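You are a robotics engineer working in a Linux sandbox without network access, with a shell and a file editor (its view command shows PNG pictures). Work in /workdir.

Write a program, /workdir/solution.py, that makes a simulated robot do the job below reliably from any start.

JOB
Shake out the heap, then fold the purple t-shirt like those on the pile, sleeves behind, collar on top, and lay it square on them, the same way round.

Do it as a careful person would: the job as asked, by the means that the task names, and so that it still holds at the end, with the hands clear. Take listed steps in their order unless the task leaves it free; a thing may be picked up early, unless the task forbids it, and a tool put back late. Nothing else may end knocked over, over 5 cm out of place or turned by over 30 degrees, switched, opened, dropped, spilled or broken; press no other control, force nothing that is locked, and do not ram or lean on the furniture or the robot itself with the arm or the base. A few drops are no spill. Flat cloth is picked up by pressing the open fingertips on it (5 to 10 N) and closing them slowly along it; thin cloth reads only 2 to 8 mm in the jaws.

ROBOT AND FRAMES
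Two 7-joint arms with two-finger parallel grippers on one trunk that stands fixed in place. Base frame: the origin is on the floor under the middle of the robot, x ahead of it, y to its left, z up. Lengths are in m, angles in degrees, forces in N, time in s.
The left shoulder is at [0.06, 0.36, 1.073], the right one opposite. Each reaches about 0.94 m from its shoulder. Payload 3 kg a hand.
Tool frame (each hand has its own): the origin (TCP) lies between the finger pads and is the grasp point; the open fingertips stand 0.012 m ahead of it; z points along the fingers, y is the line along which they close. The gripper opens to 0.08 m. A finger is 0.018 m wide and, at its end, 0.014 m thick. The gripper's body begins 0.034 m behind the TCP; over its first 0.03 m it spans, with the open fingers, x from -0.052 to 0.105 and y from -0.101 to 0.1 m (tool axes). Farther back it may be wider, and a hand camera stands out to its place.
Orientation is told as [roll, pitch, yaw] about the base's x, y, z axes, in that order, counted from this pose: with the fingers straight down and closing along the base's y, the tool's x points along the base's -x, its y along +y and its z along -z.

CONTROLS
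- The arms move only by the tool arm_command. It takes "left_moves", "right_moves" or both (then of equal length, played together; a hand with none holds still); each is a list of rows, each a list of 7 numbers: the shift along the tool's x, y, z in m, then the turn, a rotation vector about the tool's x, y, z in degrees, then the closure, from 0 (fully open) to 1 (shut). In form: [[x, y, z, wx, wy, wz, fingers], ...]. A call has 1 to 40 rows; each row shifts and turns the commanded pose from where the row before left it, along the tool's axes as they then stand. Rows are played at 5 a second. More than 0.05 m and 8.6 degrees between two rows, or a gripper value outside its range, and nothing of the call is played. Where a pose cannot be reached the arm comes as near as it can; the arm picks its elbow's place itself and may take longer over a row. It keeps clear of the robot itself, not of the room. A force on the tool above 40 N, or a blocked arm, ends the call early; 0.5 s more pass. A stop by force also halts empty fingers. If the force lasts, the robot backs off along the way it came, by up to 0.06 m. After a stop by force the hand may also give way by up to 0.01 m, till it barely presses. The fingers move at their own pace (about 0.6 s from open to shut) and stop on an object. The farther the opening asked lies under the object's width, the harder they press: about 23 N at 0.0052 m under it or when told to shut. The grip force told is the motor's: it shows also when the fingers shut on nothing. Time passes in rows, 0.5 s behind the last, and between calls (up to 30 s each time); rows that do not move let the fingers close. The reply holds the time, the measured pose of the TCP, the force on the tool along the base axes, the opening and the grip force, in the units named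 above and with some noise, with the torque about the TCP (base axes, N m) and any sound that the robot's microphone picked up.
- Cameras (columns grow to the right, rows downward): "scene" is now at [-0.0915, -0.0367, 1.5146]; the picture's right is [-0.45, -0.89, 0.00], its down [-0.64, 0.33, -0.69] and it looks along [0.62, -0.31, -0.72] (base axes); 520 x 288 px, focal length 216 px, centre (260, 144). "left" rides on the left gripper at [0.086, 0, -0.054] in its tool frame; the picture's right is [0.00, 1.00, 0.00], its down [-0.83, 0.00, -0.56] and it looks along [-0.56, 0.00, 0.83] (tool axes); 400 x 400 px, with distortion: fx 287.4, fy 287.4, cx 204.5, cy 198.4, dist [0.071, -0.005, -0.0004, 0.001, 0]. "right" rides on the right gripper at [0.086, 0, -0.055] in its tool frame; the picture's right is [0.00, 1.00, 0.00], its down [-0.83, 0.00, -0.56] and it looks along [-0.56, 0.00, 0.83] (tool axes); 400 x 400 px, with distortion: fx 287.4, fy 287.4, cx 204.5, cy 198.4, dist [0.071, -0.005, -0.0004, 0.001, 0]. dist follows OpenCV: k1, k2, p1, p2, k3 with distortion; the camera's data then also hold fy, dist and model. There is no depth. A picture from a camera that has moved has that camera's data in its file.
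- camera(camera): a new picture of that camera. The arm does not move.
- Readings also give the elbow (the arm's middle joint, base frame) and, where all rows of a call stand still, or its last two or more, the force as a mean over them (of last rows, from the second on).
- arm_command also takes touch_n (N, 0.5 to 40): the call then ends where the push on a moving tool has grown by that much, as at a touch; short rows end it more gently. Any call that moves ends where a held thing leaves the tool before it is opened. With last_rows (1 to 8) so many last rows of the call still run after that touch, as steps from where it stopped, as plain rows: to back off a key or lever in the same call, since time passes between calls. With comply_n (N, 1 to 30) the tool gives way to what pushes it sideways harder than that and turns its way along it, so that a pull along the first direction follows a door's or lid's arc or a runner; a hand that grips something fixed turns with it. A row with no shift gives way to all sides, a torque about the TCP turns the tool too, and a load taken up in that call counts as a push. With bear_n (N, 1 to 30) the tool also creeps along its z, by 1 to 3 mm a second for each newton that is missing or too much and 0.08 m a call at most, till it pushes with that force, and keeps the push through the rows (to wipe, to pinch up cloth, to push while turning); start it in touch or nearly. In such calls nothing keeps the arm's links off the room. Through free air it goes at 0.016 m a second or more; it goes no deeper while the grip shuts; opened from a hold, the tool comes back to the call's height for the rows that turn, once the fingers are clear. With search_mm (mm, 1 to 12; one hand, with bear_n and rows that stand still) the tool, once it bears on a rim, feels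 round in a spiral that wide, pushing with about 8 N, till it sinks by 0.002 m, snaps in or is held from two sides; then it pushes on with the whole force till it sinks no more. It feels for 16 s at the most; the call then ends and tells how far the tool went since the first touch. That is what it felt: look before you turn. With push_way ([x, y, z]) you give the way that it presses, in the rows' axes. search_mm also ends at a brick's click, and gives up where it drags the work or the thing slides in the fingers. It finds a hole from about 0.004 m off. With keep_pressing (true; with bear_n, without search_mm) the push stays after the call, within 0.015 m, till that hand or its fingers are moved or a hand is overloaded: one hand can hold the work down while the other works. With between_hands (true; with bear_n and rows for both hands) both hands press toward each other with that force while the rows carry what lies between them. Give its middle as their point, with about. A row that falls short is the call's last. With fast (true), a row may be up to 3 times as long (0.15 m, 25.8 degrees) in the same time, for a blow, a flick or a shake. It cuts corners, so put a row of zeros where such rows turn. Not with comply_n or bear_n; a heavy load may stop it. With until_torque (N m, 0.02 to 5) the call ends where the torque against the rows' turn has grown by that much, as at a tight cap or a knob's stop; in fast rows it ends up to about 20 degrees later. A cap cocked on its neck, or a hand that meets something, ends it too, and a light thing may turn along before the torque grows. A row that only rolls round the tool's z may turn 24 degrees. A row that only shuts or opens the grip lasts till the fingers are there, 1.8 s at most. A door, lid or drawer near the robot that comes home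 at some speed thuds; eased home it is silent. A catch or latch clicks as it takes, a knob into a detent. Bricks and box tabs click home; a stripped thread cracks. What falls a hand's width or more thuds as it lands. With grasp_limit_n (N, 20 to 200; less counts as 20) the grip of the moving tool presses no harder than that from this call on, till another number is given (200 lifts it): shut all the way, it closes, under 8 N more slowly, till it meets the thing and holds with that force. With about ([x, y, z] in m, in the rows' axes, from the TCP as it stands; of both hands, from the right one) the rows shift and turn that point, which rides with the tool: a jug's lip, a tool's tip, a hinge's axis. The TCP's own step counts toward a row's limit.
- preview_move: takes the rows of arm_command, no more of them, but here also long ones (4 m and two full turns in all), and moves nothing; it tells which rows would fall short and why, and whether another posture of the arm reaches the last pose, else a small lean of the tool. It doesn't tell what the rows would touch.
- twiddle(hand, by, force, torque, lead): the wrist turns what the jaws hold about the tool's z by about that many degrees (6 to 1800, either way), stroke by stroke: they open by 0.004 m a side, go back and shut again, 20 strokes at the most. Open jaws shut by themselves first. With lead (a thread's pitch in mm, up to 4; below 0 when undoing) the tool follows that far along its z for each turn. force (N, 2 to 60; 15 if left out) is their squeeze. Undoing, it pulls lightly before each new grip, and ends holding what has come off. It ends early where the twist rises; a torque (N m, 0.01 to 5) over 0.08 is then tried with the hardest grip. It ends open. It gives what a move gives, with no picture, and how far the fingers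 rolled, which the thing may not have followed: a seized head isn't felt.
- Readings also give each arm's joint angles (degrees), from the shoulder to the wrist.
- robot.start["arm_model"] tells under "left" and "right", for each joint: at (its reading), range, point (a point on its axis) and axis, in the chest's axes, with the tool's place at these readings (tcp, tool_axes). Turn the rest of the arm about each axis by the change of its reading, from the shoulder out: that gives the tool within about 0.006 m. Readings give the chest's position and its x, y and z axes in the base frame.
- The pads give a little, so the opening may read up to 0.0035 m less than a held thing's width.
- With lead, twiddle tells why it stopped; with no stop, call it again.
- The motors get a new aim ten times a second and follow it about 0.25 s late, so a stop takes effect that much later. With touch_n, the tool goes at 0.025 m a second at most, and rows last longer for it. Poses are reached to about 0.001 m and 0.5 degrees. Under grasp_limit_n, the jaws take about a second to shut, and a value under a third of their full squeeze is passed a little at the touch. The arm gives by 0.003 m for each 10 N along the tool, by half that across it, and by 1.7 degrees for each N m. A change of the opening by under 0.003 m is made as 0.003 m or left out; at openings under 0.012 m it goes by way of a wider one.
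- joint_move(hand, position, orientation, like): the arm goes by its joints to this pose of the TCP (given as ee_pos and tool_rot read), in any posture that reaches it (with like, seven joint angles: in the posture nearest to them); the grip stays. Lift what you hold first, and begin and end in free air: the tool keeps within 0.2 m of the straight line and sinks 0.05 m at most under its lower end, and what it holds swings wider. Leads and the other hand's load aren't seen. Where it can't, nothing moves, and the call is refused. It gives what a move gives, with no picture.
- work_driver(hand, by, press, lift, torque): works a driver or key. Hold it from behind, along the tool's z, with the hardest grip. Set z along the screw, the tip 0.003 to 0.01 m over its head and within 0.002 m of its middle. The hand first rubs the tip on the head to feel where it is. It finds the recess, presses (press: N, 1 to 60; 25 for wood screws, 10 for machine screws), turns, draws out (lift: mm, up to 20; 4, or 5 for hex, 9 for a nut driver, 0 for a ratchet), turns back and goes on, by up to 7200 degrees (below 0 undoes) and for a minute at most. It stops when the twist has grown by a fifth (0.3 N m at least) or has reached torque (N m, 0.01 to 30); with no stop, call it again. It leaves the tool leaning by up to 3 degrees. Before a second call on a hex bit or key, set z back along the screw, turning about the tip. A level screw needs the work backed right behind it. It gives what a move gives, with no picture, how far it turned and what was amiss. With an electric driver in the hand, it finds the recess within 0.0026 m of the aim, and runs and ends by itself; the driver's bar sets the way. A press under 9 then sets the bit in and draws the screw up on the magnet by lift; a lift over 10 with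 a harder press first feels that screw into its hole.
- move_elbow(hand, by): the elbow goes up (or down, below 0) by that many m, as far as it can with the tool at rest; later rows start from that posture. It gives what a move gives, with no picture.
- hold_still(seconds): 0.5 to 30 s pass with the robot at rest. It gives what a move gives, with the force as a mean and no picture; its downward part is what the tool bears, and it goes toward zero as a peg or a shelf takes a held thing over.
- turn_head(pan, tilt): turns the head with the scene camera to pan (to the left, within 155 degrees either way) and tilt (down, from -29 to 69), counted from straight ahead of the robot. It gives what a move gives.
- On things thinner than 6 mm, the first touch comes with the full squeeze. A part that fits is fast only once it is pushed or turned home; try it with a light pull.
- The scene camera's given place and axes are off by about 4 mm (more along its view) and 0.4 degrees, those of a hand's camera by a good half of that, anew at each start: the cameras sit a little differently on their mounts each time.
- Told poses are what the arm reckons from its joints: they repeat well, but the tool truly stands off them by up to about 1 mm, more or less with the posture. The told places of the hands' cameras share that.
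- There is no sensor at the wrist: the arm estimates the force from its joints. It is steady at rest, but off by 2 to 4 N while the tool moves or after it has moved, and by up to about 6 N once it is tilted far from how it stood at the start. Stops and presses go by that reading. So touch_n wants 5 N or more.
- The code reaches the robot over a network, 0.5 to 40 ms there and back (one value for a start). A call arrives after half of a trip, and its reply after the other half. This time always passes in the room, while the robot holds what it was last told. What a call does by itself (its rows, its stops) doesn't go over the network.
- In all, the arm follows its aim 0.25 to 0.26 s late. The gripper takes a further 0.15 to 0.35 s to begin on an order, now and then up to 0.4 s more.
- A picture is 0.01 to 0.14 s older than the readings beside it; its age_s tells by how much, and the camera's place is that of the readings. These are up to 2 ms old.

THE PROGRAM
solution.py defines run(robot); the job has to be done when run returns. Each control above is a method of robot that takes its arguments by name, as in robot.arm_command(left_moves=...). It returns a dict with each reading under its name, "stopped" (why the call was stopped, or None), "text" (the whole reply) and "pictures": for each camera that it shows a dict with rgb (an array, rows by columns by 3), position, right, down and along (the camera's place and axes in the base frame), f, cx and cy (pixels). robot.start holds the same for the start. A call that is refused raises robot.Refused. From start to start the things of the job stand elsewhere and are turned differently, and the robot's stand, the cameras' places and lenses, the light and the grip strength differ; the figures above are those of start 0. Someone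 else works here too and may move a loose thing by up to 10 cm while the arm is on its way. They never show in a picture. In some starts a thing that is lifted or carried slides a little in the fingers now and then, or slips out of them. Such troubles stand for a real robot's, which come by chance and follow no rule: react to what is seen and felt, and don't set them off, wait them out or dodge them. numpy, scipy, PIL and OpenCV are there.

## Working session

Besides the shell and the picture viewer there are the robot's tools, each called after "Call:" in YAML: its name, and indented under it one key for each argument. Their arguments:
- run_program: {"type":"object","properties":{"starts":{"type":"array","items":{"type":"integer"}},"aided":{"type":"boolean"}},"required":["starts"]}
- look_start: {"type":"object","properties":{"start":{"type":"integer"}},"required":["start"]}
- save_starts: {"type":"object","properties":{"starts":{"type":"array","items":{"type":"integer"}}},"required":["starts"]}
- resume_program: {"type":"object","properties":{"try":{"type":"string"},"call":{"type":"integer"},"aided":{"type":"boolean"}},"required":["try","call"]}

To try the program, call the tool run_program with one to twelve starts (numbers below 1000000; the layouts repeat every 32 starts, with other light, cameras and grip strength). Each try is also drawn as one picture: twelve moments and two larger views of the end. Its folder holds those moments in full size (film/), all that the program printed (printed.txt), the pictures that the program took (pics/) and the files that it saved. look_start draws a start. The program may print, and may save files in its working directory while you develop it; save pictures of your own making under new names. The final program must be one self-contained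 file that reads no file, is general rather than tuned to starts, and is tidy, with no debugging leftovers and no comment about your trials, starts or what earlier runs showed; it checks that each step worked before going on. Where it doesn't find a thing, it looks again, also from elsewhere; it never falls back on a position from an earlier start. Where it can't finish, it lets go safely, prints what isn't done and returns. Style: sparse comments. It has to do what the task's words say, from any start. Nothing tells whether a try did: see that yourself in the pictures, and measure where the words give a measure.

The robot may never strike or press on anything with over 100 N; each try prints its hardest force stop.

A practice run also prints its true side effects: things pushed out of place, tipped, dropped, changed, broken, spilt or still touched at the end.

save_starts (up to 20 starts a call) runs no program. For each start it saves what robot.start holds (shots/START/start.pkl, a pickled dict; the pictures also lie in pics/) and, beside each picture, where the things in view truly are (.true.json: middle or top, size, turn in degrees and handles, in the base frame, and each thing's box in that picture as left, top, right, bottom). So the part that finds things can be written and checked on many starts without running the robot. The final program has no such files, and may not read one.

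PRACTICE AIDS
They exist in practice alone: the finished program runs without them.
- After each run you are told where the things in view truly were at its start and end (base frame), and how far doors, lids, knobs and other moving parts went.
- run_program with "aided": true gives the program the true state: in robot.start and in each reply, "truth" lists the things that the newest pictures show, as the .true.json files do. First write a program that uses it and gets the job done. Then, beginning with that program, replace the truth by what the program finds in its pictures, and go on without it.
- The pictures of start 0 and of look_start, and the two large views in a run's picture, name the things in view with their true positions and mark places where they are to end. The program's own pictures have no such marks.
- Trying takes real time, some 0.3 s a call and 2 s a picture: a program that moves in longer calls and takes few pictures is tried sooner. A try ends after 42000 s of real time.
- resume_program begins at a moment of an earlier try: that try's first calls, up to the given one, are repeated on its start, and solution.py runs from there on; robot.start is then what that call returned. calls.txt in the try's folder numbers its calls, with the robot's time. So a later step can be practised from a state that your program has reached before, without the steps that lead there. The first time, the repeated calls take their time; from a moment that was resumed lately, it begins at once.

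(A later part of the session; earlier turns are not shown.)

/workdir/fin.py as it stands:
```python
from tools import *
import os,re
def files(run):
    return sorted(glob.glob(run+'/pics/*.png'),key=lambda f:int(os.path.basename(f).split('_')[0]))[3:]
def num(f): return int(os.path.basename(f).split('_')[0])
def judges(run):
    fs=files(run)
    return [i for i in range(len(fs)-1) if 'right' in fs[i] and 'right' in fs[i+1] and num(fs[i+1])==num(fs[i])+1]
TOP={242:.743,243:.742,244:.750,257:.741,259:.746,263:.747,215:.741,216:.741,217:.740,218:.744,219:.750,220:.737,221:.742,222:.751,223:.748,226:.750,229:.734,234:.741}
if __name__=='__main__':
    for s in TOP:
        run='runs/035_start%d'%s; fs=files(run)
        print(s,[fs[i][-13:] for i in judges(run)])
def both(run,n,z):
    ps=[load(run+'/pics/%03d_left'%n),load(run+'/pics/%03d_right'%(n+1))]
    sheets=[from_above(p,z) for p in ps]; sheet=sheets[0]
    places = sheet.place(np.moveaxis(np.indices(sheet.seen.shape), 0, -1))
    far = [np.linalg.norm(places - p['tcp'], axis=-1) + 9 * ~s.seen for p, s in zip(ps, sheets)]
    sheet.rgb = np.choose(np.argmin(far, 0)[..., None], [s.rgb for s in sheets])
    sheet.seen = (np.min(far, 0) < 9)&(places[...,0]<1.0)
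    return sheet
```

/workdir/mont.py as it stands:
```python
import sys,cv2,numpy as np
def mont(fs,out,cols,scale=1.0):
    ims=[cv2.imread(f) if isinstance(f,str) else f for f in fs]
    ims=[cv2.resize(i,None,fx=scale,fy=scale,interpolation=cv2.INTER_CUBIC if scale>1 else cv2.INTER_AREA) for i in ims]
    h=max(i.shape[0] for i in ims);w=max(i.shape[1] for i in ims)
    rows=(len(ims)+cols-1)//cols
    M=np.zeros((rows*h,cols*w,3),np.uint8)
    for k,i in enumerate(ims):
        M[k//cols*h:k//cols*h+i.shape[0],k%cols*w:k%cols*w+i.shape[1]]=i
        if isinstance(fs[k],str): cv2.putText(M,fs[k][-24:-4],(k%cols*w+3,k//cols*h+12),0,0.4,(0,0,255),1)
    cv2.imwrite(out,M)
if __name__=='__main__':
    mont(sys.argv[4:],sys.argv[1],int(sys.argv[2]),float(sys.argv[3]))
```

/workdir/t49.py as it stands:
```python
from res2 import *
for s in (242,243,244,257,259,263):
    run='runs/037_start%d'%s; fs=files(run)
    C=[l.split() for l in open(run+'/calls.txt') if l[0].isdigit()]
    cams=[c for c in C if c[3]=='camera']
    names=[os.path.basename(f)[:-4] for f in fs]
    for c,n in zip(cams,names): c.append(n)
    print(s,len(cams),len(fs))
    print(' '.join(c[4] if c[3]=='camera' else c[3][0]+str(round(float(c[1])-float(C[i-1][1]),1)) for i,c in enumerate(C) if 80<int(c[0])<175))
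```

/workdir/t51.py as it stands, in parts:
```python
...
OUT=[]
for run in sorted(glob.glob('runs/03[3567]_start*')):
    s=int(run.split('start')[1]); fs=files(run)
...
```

Call:
run_program:
  starts: [277,278,279,280,281,282,283,284,285,286]

```text
start 277: the program ran to its end; ended at 416 s after 190 calls; force stops 0; side effects: none; picture: runs/039_start277/film.png
truly, at the start (base frame, m): purple t-shirt middle [0.666, -0.271, 0.787], its own corners (two of the hem, then the upper outer ends) [[0.781, -0.257, 0.746], [0.718, -0.246, 0.746], [0.647, -0.141, 0.755], [0.709, -0.207, 0.746]], the middle of its top edge [0.591, -0.255, 0.768], 13% lying open
truly, at the end (base frame, m): purple t-shirt middle [0.679, -0.7, 0.797], its own corners (two of the hem, then the upper outer ends) [[0.833, -0.642, 0.789], [0.805, -0.728, 0.798], [0.749, -0.639, 0.802], [0.742, -0.599, 0.794]], the middle of its top edge [0.86, -0.703, 0.785], 27% lying open; paperback book middle [0.636, 0.448, 0.737], turned -86.0 degrees; paperback book middle [0.638, 0.445, 0.726], turned -90.0 degrees
truly, parts that move: top C key turns from 0 (shut) to 5 (open) degrees: -0 at the start, -0 to -0 on the way, -0 at the end; high B key turns from 0 (shut) to 5 (open) degrees: -0 at the start, -0 to -0 on the way, -0 at the end; high E key turns from 0 (shut) to 5 (open) degrees: -0 at the start, -0 to -0 on the way, -0 at the end; middle B key turns from 0 (shut) to 5 (open) degrees: -0 at the start, -0 to -0 on the way, -0 at the end

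start 278: the program ran to its end; ended at 1765 s after 821 calls; force stops 0; side effects: none; picture: runs/039_start278/film.png
truly, at the start (base frame, m): purple t-shirt middle [0.652, -0.306, 0.781], its own corners (two of the hem, then the upper outer ends) [[0.75, -0.244, 0.74], [0.688, -0.261, 0.74], [0.578, -0.198, 0.749], [0.663, -0.23, 0.74]], the middle of its top edge [0.577, -0.324, 0.762], 13% lying open; folded yellow t-shirt middle [0.664, -0.73, 0.768], turned -105.0 degrees; folded teal t-shirt middle [0.665, -0.737, 0.748], turned -108.0 degrees
truly, at the end (base frame, m): purple t-shirt middle [0.641, -0.723, 0.79], its own corners (two of the hem, then the upper outer ends) [[0.77, -0.712, 0.785], [0.746, -0.798, 0.786], [0.732, -0.69, 0.808], [0.747, -0.639, 0.787]], the middle of its top edge [0.824, -0.774, 0.78], 29% lying open; paperback book middle [0.64, 0.408, 0.731], turned -88.0 degrees; paperback book middle [0.642, 0.405, 0.72], turned -92.0 degrees
truly, parts that move: top C key turns from 0 (shut) to 5 (open) degrees: -0 at the start, -0 to -0 on the way, -0 at the end; high B key turns from 0 (shut) to 5 (open) degrees: -0 at the start, -0 to -0 on the way, -0 at the end; high E key turns from 0 (shut) to 5 (open) degrees: -0 at the start, -0 to -0 on the way, -0 at the end; middle B key turns from 0 (shut) to 5 (open) degrees: -0 at the start, -0 to -0 on the way, -0 at the end
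fold: stopped in row 23 (right hand): the held thing left the tool; the commanded pose is now the measured one
fold: the shirt does not lie neatly on the pile
fold: the packet has a pleat
fold: the shirt does not lie neatly on the pile

start 279: the program ran to its end; ended at 660 s after 329 calls; force stops 0; side effects: none; picture: runs/039_start279/film.png
truly, at the start (base frame, m): purple t-shirt middle [0.684, -0.215, 0.788], its own corners (two of the hem, then the upper outer ends) [[0.58, -0.119, 0.749], [0.692, -0.199, 0.749], [0.574, -0.249, 0.75], [0.654, -0.115, 0.748]], the middle of its top edge [0.807, -0.282, 0.756], 13% lying open
truly, at the end (base frame, m): purple t-shirt middle [0.781, -0.505, 0.799], its own corners (two of the hem, then the upper outer ends) [[0.881, -0.46, 0.795], [0.876, -0.533, 0.792], [0.869, -0.435, 0.807], [0.88, -0.429, 0.799]], the middle of its top edge [0.975, -0.484, 0.788], 29% lying open; paperback book middle [0.595, 0.492, 0.739], turned -81.0 degrees; paperback book middle [0.597, 0.489, 0.728], turned -85.0 degrees
truly, parts that move: high A sharp key turns from 0 (shut) to 5 (open) degrees: -0 at the start, -0 to -0 on the way, -0 at the end; high G sharp key turns from 0 (shut) to 5 (open) degrees: -0 at the start, -0 to -0 on the way, -0 at the end; high F sharp key turns from 0 (shut) to 5 (open) degrees: -0 at the start, -0 to -0 on the way, -0 at the end; high D sharp key turns from 0 (shut) to 5 (open) degrees: -0 at the start, -0 to -0 on the way, -0 at the end; top C key turns from 0 (shut) to 5 (open) degrees: -0 at the start, -0 to -0 on the way, -0 at the end; high B key turns from 0 (shut) to 5 (open) degrees: -0 at the start, -0 to -0 on the way, -0 at the end; high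 C sharp key turns from 0 (shut) to 5 (open) degrees: -0 at the start, -0 to -0 on the way, -0 at the end; high A key turns from 0 (shut) to 5 (open) degrees: -0 at the start, -0 to -0 on the way, -0 at the end
fold: the packet has a pleat

start 280: the program ran to its end; ended at 359 s after 175 calls; force stops 0; side effects: none; picture: runs/039_start280/film.png
truly, at the start (base frame, m): purple t-shirt middle [0.652, -0.275, 0.793], its own corners (two of the hem, then the upper outer ends) [[0.779, -0.337, 0.753], [0.649, -0.292, 0.753], [0.748, -0.211, 0.754], [0.709, -0.362, 0.752]], the middle of its top edge [0.515, -0.245, 0.76], 13% lying open
truly, at the end (base frame, m): purple t-shirt middle [0.675, -0.753, 0.804], its own corners (two of the hem, then the upper outer ends) [[0.8, -0.712, 0.801], [0.806, -0.773, 0.798], [0.75, -0.681, 0.814], [0.745, -0.65, 0.801]], the middle of its top edge [0.859, -0.737, 0.792], 27% lying open; paperback book middle [0.648, 0.431, 0.743], turned -88.0 degrees; paperback book middle [0.65, 0.428, 0.732], turned -92.0 degrees
truly, parts that move: high G sharp key turns from 0 (shut) to 5 (open) degrees: -0 at the start, -0 to -0 on the way, -0 at the end; high A sharp key turns from 0 (shut) to 5 (open) degrees: -0 at the start, -0 to -0 on the way, -0 at the end; high F sharp key turns from 0 (shut) to 5 (open) degrees: -0 at the start, -0 to -0 on the way, -0 at the end; high D sharp key turns from 0 (shut) to 5 (open) degrees: -0 at the start, -0 to -0 on the way, -0 at the end; top C key turns from 0 (shut) to 5 (open) degrees: -0 at the start, -0 to -0 on the way, -0 at the end
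tidy: the right hand fell short

start 281: the program ran to its end; ended at 484 s after 228 calls; force stops 0; side effects: none; picture: runs/039_start281/film.png
truly, at the start (base frame, m): purple t-shirt middle [0.625, -0.309, 0.791], its own corners (two of the hem, then the upper outer ends) [[0.551, -0.22, 0.75], [0.576, -0.279, 0.75], [0.528, -0.396, 0.759], [0.548, -0.308, 0.75]], the middle of its top edge [0.653, -0.38, 0.772], 13% lying open; paperback book middle [0.651, 0.387, 0.74], turned -90.0 degrees; paperback book middle [0.653, 0.384, 0.729], turned -94.0 degrees
truly, at the end (base frame, m): purple t-shirt middle [0.595, -0.697, 0.801], its own corners (two of the hem, then the upper outer ends) [[0.734, -0.66, 0.8], [0.721, -0.721, 0.795], [0.668, -0.628, 0.81], [0.675, -0.619, 0.802]], the middle of its top edge [0.78, -0.704, 0.789], 27% lying open; paperback book middle [0.651, 0.387, 0.74], turned -90.0 degrees; paperback book middle [0.653, 0.384, 0.729], turned -94.0 degrees
truly, parts that move: top C key turns from 0 (shut) to 5 (open) degrees: -0 at the start, -0 to -0 on the way, -0 at the end; high B key turns from 0 (shut) to 5 (open) degrees: -0 at the start, -0 to -0 on the way, -0 at the end

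start 282: the program ran to its end; ended at 348 s after 162 calls; force stops 0; side effects: none; picture: runs/039_start282/film.png
truly, at the start (base frame, m): purple t-shirt middle [0.686, -0.219, 0.794], its own corners (two of the hem, then the upper outer ends) [[0.546, -0.246, 0.755], [0.678, -0.204, 0.754], [0.648, -0.328, 0.756], [0.587, -0.184, 0.754]], the middle of its top edge [0.813, -0.161, 0.762], 13% lying open
truly, at the end (base frame, m): purple t-shirt middle [0.767, -0.629, 0.805], its own corners (two of the hem, then the upper outer ends) [[0.876, -0.555, 0.803], [0.929, -0.665, 0.795], [0.822, -0.561, 0.822], [0.838, -0.535, 0.802]], the middle of its top edge [0.946, -0.618, 0.794], 28% lying open; paperback book middle [0.603, 0.489, 0.745], turned -81.0 degrees; paperback book middle [0.605, 0.486, 0.734], turned -85.0 degrees
truly, parts that move: top C key turns from 0 (shut) to 5 (open) degrees: -0 at the start, -0 to -0 on the way, -0 at the end

start 283: the program ran to its end; ended at 384 s after 179 calls; force stops 0; side effects: none; picture: runs/039_start283/film.png
truly, at the start (base frame, m): purple t-shirt middle [0.712, -0.154, 0.778], its own corners (two of the hem, then the upper outer ends) [[0.726, -0.296, 0.739], [0.695, -0.161, 0.738], [0.816, -0.202, 0.74], [0.668, -0.249, 0.738]], the middle of its top edge [0.664, -0.023, 0.746], 13% lying open
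truly, at the end (base frame, m): purple t-shirt middle [0.763, -0.541, 0.792], its own corners (two of the hem, then the upper outer ends) [[0.862, -0.474, 0.782], [0.881, -0.543, 0.778], [0.841, -0.457, 0.801], [0.852, -0.503, 0.789]], the middle of its top edge [0.953, -0.528, 0.778], 28% lying open; paperback book middle [0.578, 0.542, 0.729], turned -78.0 degrees; paperback book middle [0.581, 0.539, 0.718], turned -82.0 degrees

start 284: the program ran to its end; ended at 912 s after 430 calls; force stops 0; side effects: none; picture: runs/039_start284/film.png
truly, at the start (base frame, m): purple t-shirt middle [0.649, -0.265, 0.793], its own corners (two of the hem, then the upper outer ends) [[0.606, -0.372, 0.751], [0.646, -0.322, 0.751], [0.772, -0.309, 0.76], [0.685, -0.333, 0.751]], the middle of its top edge [0.698, -0.206, 0.773], 13% lying open
truly, at the end (base frame, m): purple t-shirt middle [0.742, -0.663, 0.803], its own corners (two of the hem, then the upper outer ends) [[0.85, -0.624, 0.802], [0.865, -0.659, 0.799], [0.81, -0.583, 0.811], [0.833, -0.574, 0.805]], the middle of its top edge [0.927, -0.651, 0.791], 28% lying open; paperback book middle [0.64, 0.449, 0.742], turned -86.0 degrees; paperback book middle [0.642, 0.446, 0.731], turned -90.0 degrees
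truly, parts that move: top C key turns from 0 (shut) to 5 (open) degrees: -0 at the start, -0 to -0 on the way, -0 at the end; high B key turns from 0 (shut) to 5 (open) degrees: -0 at the start, -0 to -0 on the way, -0 at the end; high E key turns from 0 (shut) to 5 (open) degrees: -0 at the start, -0 to -0 on the way, -0 at the end; middle B key turns from 0 (shut) to 5 (open) degrees: -0 at the start, -0 to -0 on the way, -0 at the end; middle F sharp key turns from 0 (shut) to 5 (open) degrees: -0 at the start, -0 to -0 on the way, -0 at the end
fold: the shirt does not lie neatly on the pile

start 285: the program ran to its end; ended at 508 s after 238 calls; force stops 0; side effects: none; picture: runs/039_start285/film.png
truly, at the start (base frame, m): purple t-shirt middle [0.631, -0.346, 0.784], its own corners (two of the hem, then the upper outer ends) [[0.581, -0.45, 0.743], [0.625, -0.403, 0.743], [0.751, -0.398, 0.752], [0.663, -0.416, 0.742]], the middle of its top edge [0.684, -0.291, 0.764], 13% lying open
truly, at the end (base frame, m): purple t-shirt middle [0.612, -0.749, 0.799], its own corners (two of the hem, then the upper outer ends) [[0.717, -0.652, 0.792], [0.628, -0.846, 0.786], [0.694, -0.666, 0.806], [0.692, -0.643, 0.793]], the middle of its top edge [0.8, -0.706, 0.782], 27% lying open; paperback book middle [0.675, 0.367, 0.733], turned -91.0 degrees; paperback book middle [0.677, 0.363, 0.722], turned -95.0 degrees
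truly, parts that move: top C key turns from 0 (shut) to 5 (open) degrees: -0 at the start, -0 to -0 on the way, -0 at the end; high B key turns from 0 (shut) to 5 (open) degrees: -0 at the start, -0 to -0 on the way, -0 at the end

start 286: the program ran to its end; ended at 394 s after 188 calls; force stops 0; side effects: none; picture: runs/039_start286/film.png
truly, at the start (base frame, m): purple t-shirt middle [0.679, -0.161, 0.785], its own corners (two of the hem, then the upper outer ends) [[0.578, -0.217, 0.743], [0.641, -0.204, 0.743], [0.746, -0.274, 0.752], [0.664, -0.237, 0.743]], the middle of its top edge [0.755, -0.148, 0.765], 13% lying open; folded yellow t-shirt middle [0.822, -0.57, 0.771], turned -83.0 degrees; folded teal t-shirt middle [0.829, -0.578, 0.751], turned -86.0 degrees
truly, at the end (base frame, m): purple t-shirt middle [0.795, -0.565, 0.795], its own corners (two of the hem, then the upper outer ends) [[0.892, -0.489, 0.791], [0.943, -0.596, 0.785], [0.868, -0.485, 0.795], [0.807, -0.525, 0.786]], the middle of its top edge [0.982, -0.549, 0.783], 28% lying open; paperback book middle [0.558, 0.531, 0.734], turned -77.0 degrees; paperback book middle [0.561, 0.528, 0.723], turned -81.0 degrees
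truly, parts that move: high A sharp key turns from 0 (shut) to 5 (open) degrees: -0 at the start, -0 to -0 on the way, -0 at the end; high G sharp key turns from 0 (shut) to 5 (open) degrees: -0 at the start, -0 to -0 on the way, -0 at the end; high F sharp key turns from 0 (shut) to 5 (open) degrees: -0 at the start, -0 to -0 on the way, -0 at the end; high D sharp key turns from 0 (shut) to 5 (open) degrees: -0 at the start, -0 to -0 on the way, -0 at the end; top C key turns from 0 (shut) to 5 (open) degrees: -0 at the start, -0 to -0 on the way, -0 at the end; high C sharp key turns from 0 (shut) to 5 (open) degrees: -0 at the start, -0 to -0 on the way, -0 at the end; high B key turns from 0 (shut) to 5 (open) degrees: -0 at the start, -0 to -0 on the way, -0 at the end; high A key turns from 0 (shut) to 5 (open) degrees: -0 at the start, -0 to -0 on the way, -0 at the end
```

```bash
cd /workdir; sed -i 's/^TOP={/TOP={277:.744,278:.738,279:.747,280:.751,281:.748,282:.753,283:.737,284:.749,285:.741,286:.741,/' fin.py && python3 res2.py 039_27{7,8,9} 039_28{0,1,2,3,4,5,6}; sed 's/03\[3567\]_start/039_start/' t51.py > t52.py; python3 t52.py
```

```text
039_277 201 (left right fold collar) pile [-139  143 -178  183] | shirt extreme [ 0 16 -4  0] median [ 4. 10. -3. -2.] | size [282 361] [298 365]
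039_278 242 (left right fold collar) pile [-138  142 -177  179] | shirt extreme [-11  18 -14  15] median [-11.  15. -10.  10.] | size [280 356] [309 385]
039_278 583 (left right fold collar) pile [-138  142 -178  180] | shirt extreme [-1 21 -9 -8] median [-1. 21. -3. -9.] | size [280 358] [302 359]
039_278 841 (left right fold collar) pile [-138  142 -177  179] | shirt extreme [ -8   7 -19  12] median [ -6.   2. -13.   4.] | size [280 356] [295 387]
039_279 346 (left right fold collar) pile [-138  142 -179  180] | shirt extreme [ -4   4 -12  13] median [ -5.   6. -10.  13.] | size [280 359] [288 384]
039_280 159 (left right fold collar) pile [-139  143 -179  181] | shirt extreme [ 1  6 -7 14] median [ 1.  4. -1. 10.] | size [282 360] [287 381]
039_281 242 (left right fold collar) pile [-138  143 -179  181] | shirt extreme [ 8 12 -9  2] median [10.  8. -8. -1.] | size [281 360] [285 371]
039_282 170 (left right fold collar) pile [-142  141 -179  179] | shirt extreme [ 1 16 -9  8] median [-1. 12. -4. -1.] | size [283 358] [298 375]
039_283 190 (left right fold collar) pile [-142  142 -176  181] | shirt extreme [ -9   2 -21   6] median [-10.  -3.  -5.  10.] | size [284 357] [295 384]
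039_284 257 (left right fold collar) pile [-137  141 -176  178] | shirt extreme [ -7   7 -27   7] median [  1.   8. -18.   1.] | size [278 354] [292 388]
039_284 449 (left right fold collar) pile [-137  141 -175  185] | shirt extreme [  6   8 -14  -1] median [  7.   7. -10.  -1.] | size [278 360] [280 373]
039_285 247 (left right fold collar) pile [-138  142 -177  180] | shirt extreme [ -5   4 -21   5] median [-4. -1. -4.  2.] | size [280 357] [289 383]
039_286 200 (left right fold collar) pile [-138  142 -178  179] | shirt extreme [-10  12 -19   9] median [-4.  0. -4.  6.] | size [280 357] [302 385]
039 277 201 ok  edges [-7 -2  5  1] max [ 0 -1 12  4] jut 8 box [290 361] stages [269 272 267]
039 278 242 REJ edges [9 7 8 9] max [11  7 14 13] jut 7 box [304 377] stages [283 286 302]
039 278 583 ok  edges [ -2 -11  15   4] max [  0 -13  18   9] jut 5 box [297 354] stages [288 290 294]
039 278 841 ok  edges [ 3  3 -2 12] max [ 8  5  4 18] jut 6 box [286 375] stages [284 290 281]
039 279 346 ok  edges [ 0 11 -2 10] max [ 3  8  2 14] jut 8 box [283 377] stages [269 274 274]
039 280 159 ok  edges [-2  8 -3  2] max [-1 10  3  8] jut 10 box [280 373] stages [272 275 279]
039 281 242 ok  edges [-12  -3   3   8] max [-8 -2 10 10] jut 7 box [281 366] stages [269 271 278]
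039 282 170 ok  edges [ 1 -3  3  3] max [ 2  1 10 10] jut 7 box [290 367] stages [285 285 282]
039 283 190 ok  edges [ 10   7 -10   5] max [12  1 -2 19] jut 14 box [278 375] stages [271 274 274]
039 284 257 REJ edges [-3 -3  0 17] max [ 4 -1  2 25] jut 8 box [286 380] stages [266 268 280]
039 284 449 ok  edges [-9 -3 -2  6] max [-7 -1  3 11] jut 5 box [275 367] stages [266 269 272]
039 285 247 ok  edges [ 2  0 -3  9] max [ 5 -1  1 20] jut 11 box [285 373] stages [276 280 279]
039 286 200 ok  edges [ 2  3 -2  4] max [10  2  8 18] jut 14 box [292 377] stages [281 285 282]
```

View /workdir/pics/m.png

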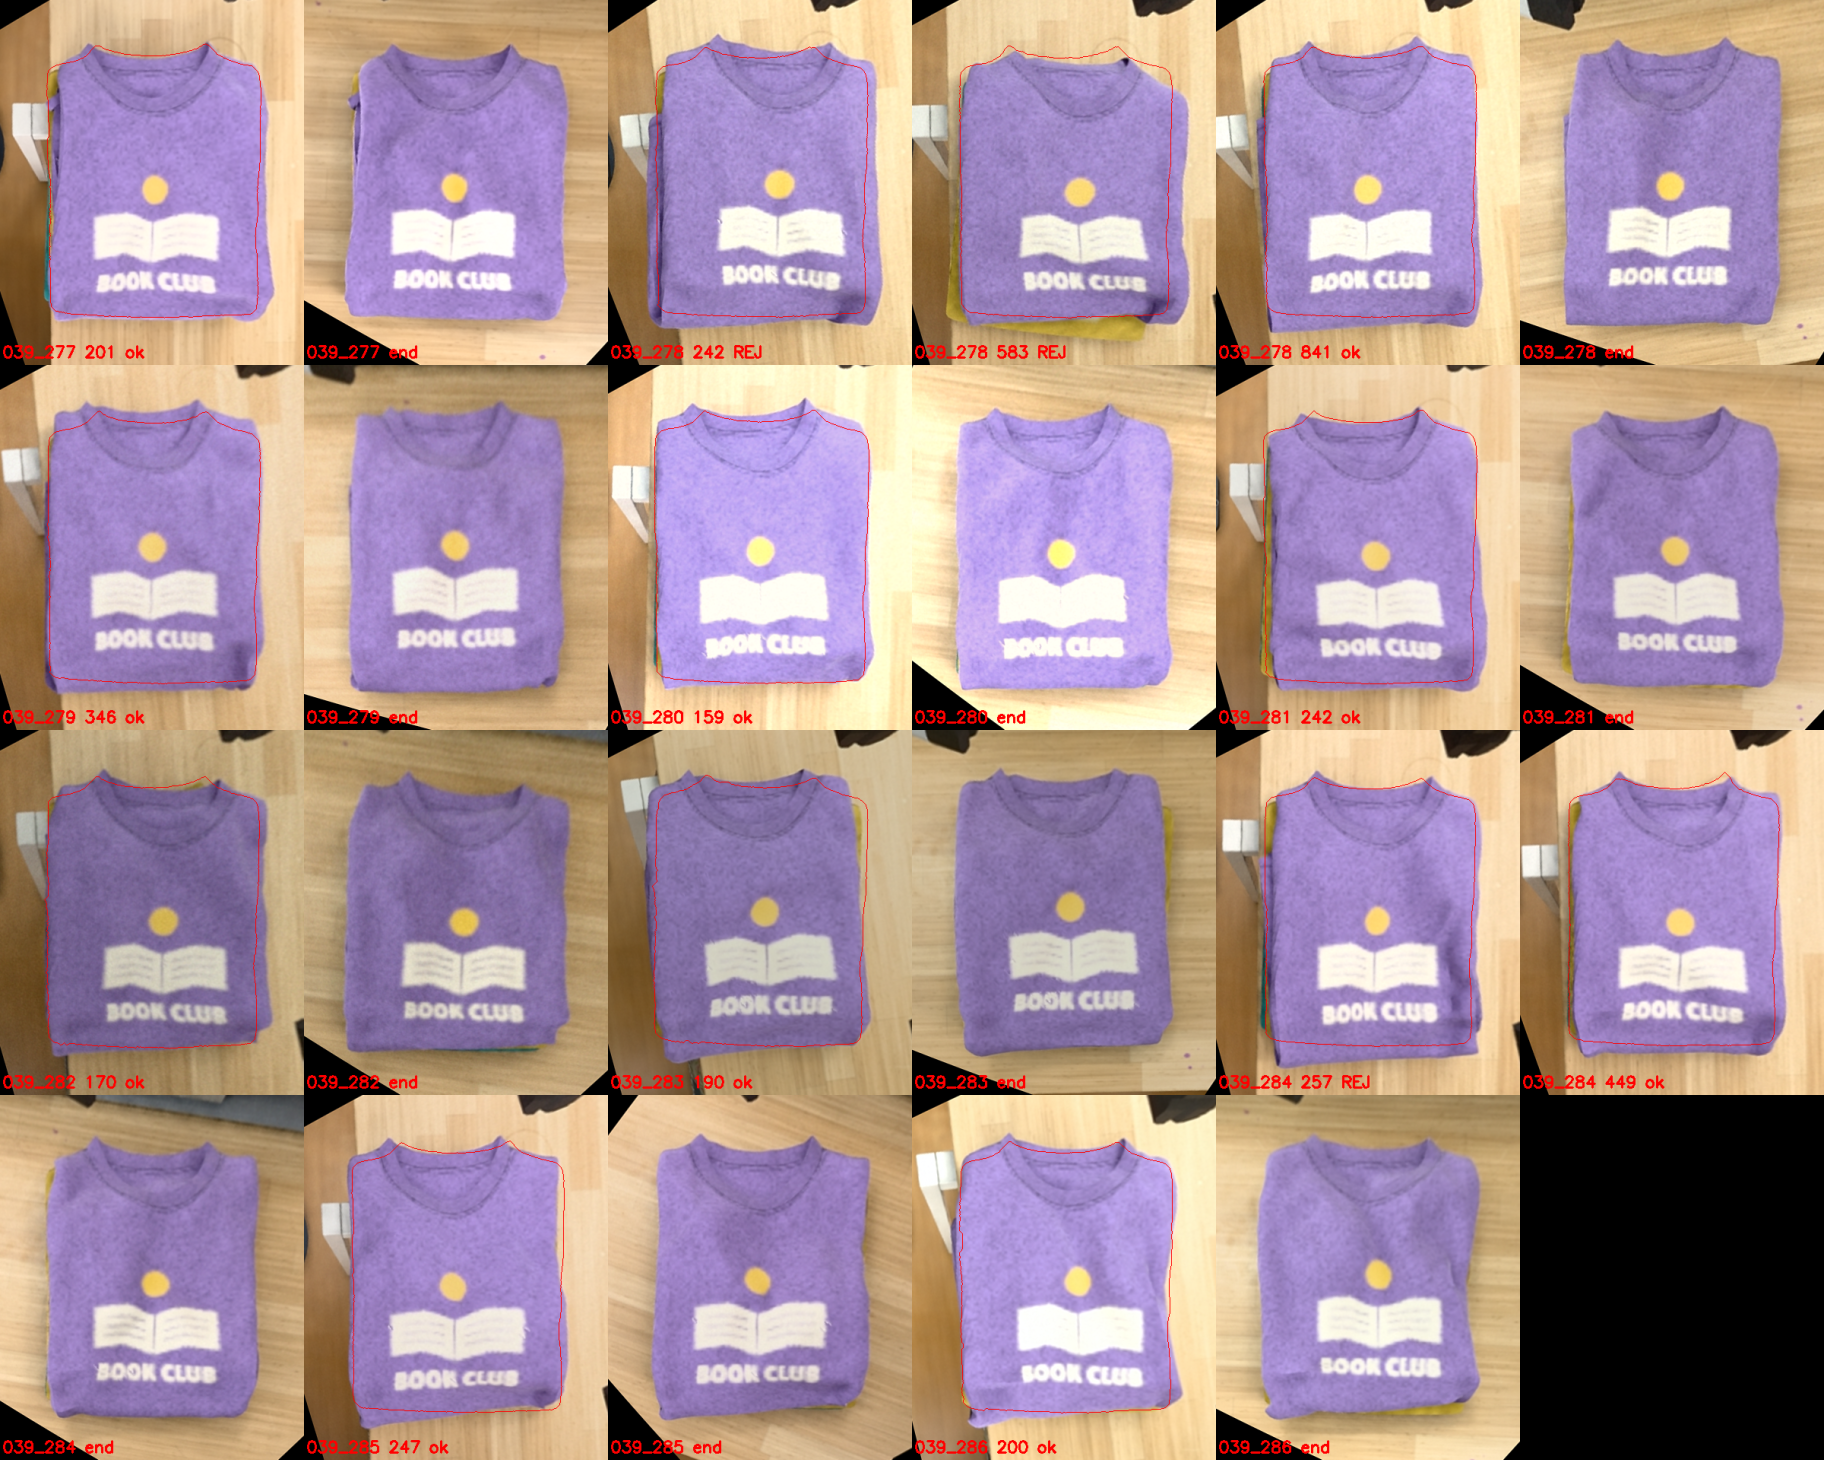

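```bash
cd /workdir && sed -e 's/(242,243,244,257,259,263)/(278,280)/; s/037_start/039_start/; s/if 80<int(c\[0\])<175/if (int(c[0])<125 if s==278 else int(c[0])>135)/' t49.py > t53.py && python3 t53.py; cat runs/039_start278/printed.txt; cmp solution.py final_038.py && cmp solution.py runs/039_start286/solution.py && echo same
```

```text
278 253 253
a-1763.3 002_left a2.0 a4.2 a0.9 007_right t1.2 a8.6 a1.0 a1.6 013_right a2.0 015_left 016_right a2.2 a2.0 a6.8 022_scene a4.7 a2.7 026_right a3.1 a2.7 a7.1 032_scene a3.3 034_left a2.1 a2.7 a4.7 040_scene a1.1 042_scene a1.3 044_scene a4.8 a2.3 a2.7 049_right a2.2 a2.8 a5.9 a2.3 a3.0 j1.7 059_left 060_right a2.4 a1.9 a6.8 066_scene a3.6 a3.4 070_right a2.5 a2.7 a7.1 075_scene a3.3 077_left a2.1 a3.2 a5.4 082_scene a1.1 084_scene a1.3 086_scene a1.2 088_scene a4.0 a1.7 a2.0 j1.8 094_right a2.3 a2.7 a7.0 099_scene a3.2 101_left a2.0 a3.2 a4.7 106_scene a1.3 108_scene a1.1 110_scene a1.2 112_scene a3.8 a1.7 a2.4 j3.8 118_right a3.6 a2.7 a4.8 123_scene a1.2 125_scene a5.8 a1.9 a2.6 129_left 130_right a4.2 a2.5 a4.6 135_scene a1.2 137_scene a5.3 a1.9 a2.4 141_left 142_right a2.9 a2.5 a1.3 a4.6 148_scene a1.2
280 55 55
a3.9 a1.5 167_right a6.5 a2.7 170_right a6.5 a2.7 174_right a10.3 a7.7 a2.0 a0.8 j6.3 a0.7 a1.5 j1.9 184_right a1.1 186_right a1.0 188_right a1.4 190_right a1.1 193_right a1.0 195_right a2.1 197_right a1.1 199_right a1.2 201_right a2.1 203_right a6.4 a1.7 206_right a2.1
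fold: stopped in row 23 (right hand): the held thing left the tool; the commanded pose is now the measured one
fold: the shirt does not lie neatly on the pile
fold: the packet has a pleat
fold: the shirt does not lie neatly on the pile
same
```

View /workdir/runs/039_start280/film.png

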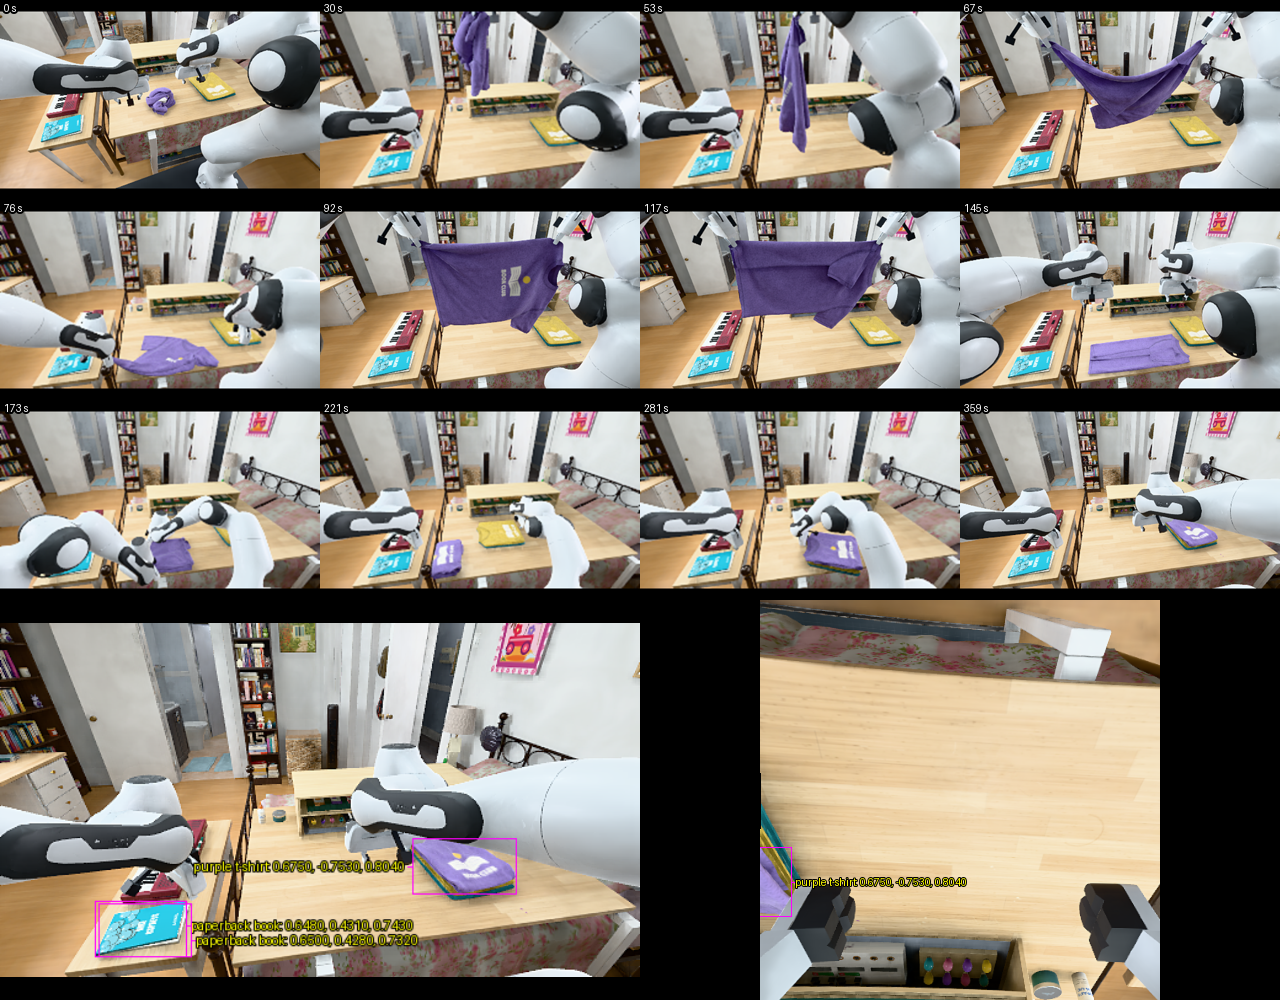

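```bash
cd /workdir && P=runs/039_start278/pics; python3 mont.py pics/m.png 4 0.8 $P/044_scene.png $P/049_right.png $P/059_left.png $P/060_right.png; grep -n "open(\|imwrite\|print(" solution.py
```

```text
442:def find_print(sheet, heading):
1158:        foot, pleated = find_print(sheet, self.table.heading)
1204:        foot, pleated = find_print(sheet, pile.heading)
1257:                print(f"{step.__name__}: {trouble}")
1266:        print("Not done: the table or the pile was not found, so the shirt is not folded.")
1269:        print("Not done: the shirt does not lie neatly folded on the pile.")
1271:        print("Not done: the pile is not back in its place.")
```

View /workdir/pics/m.png

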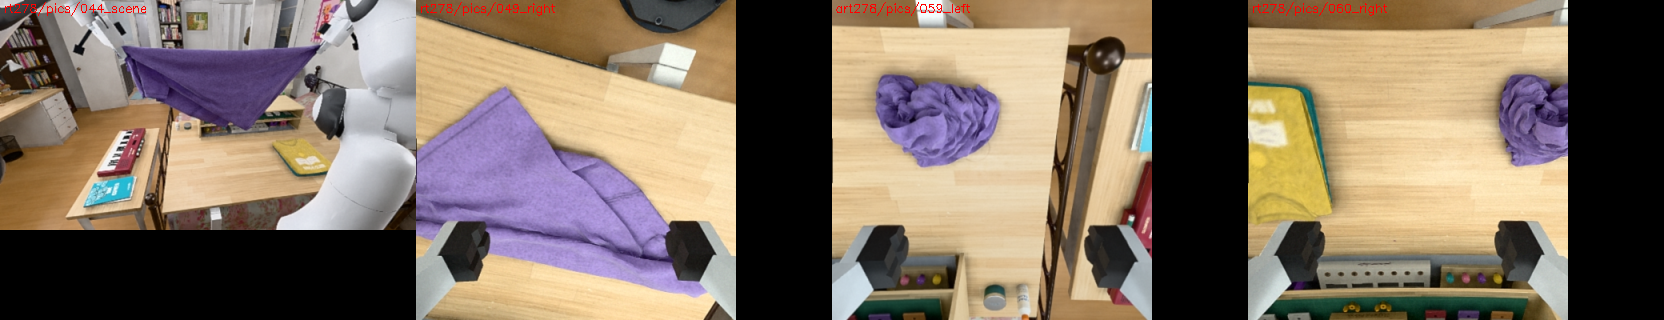

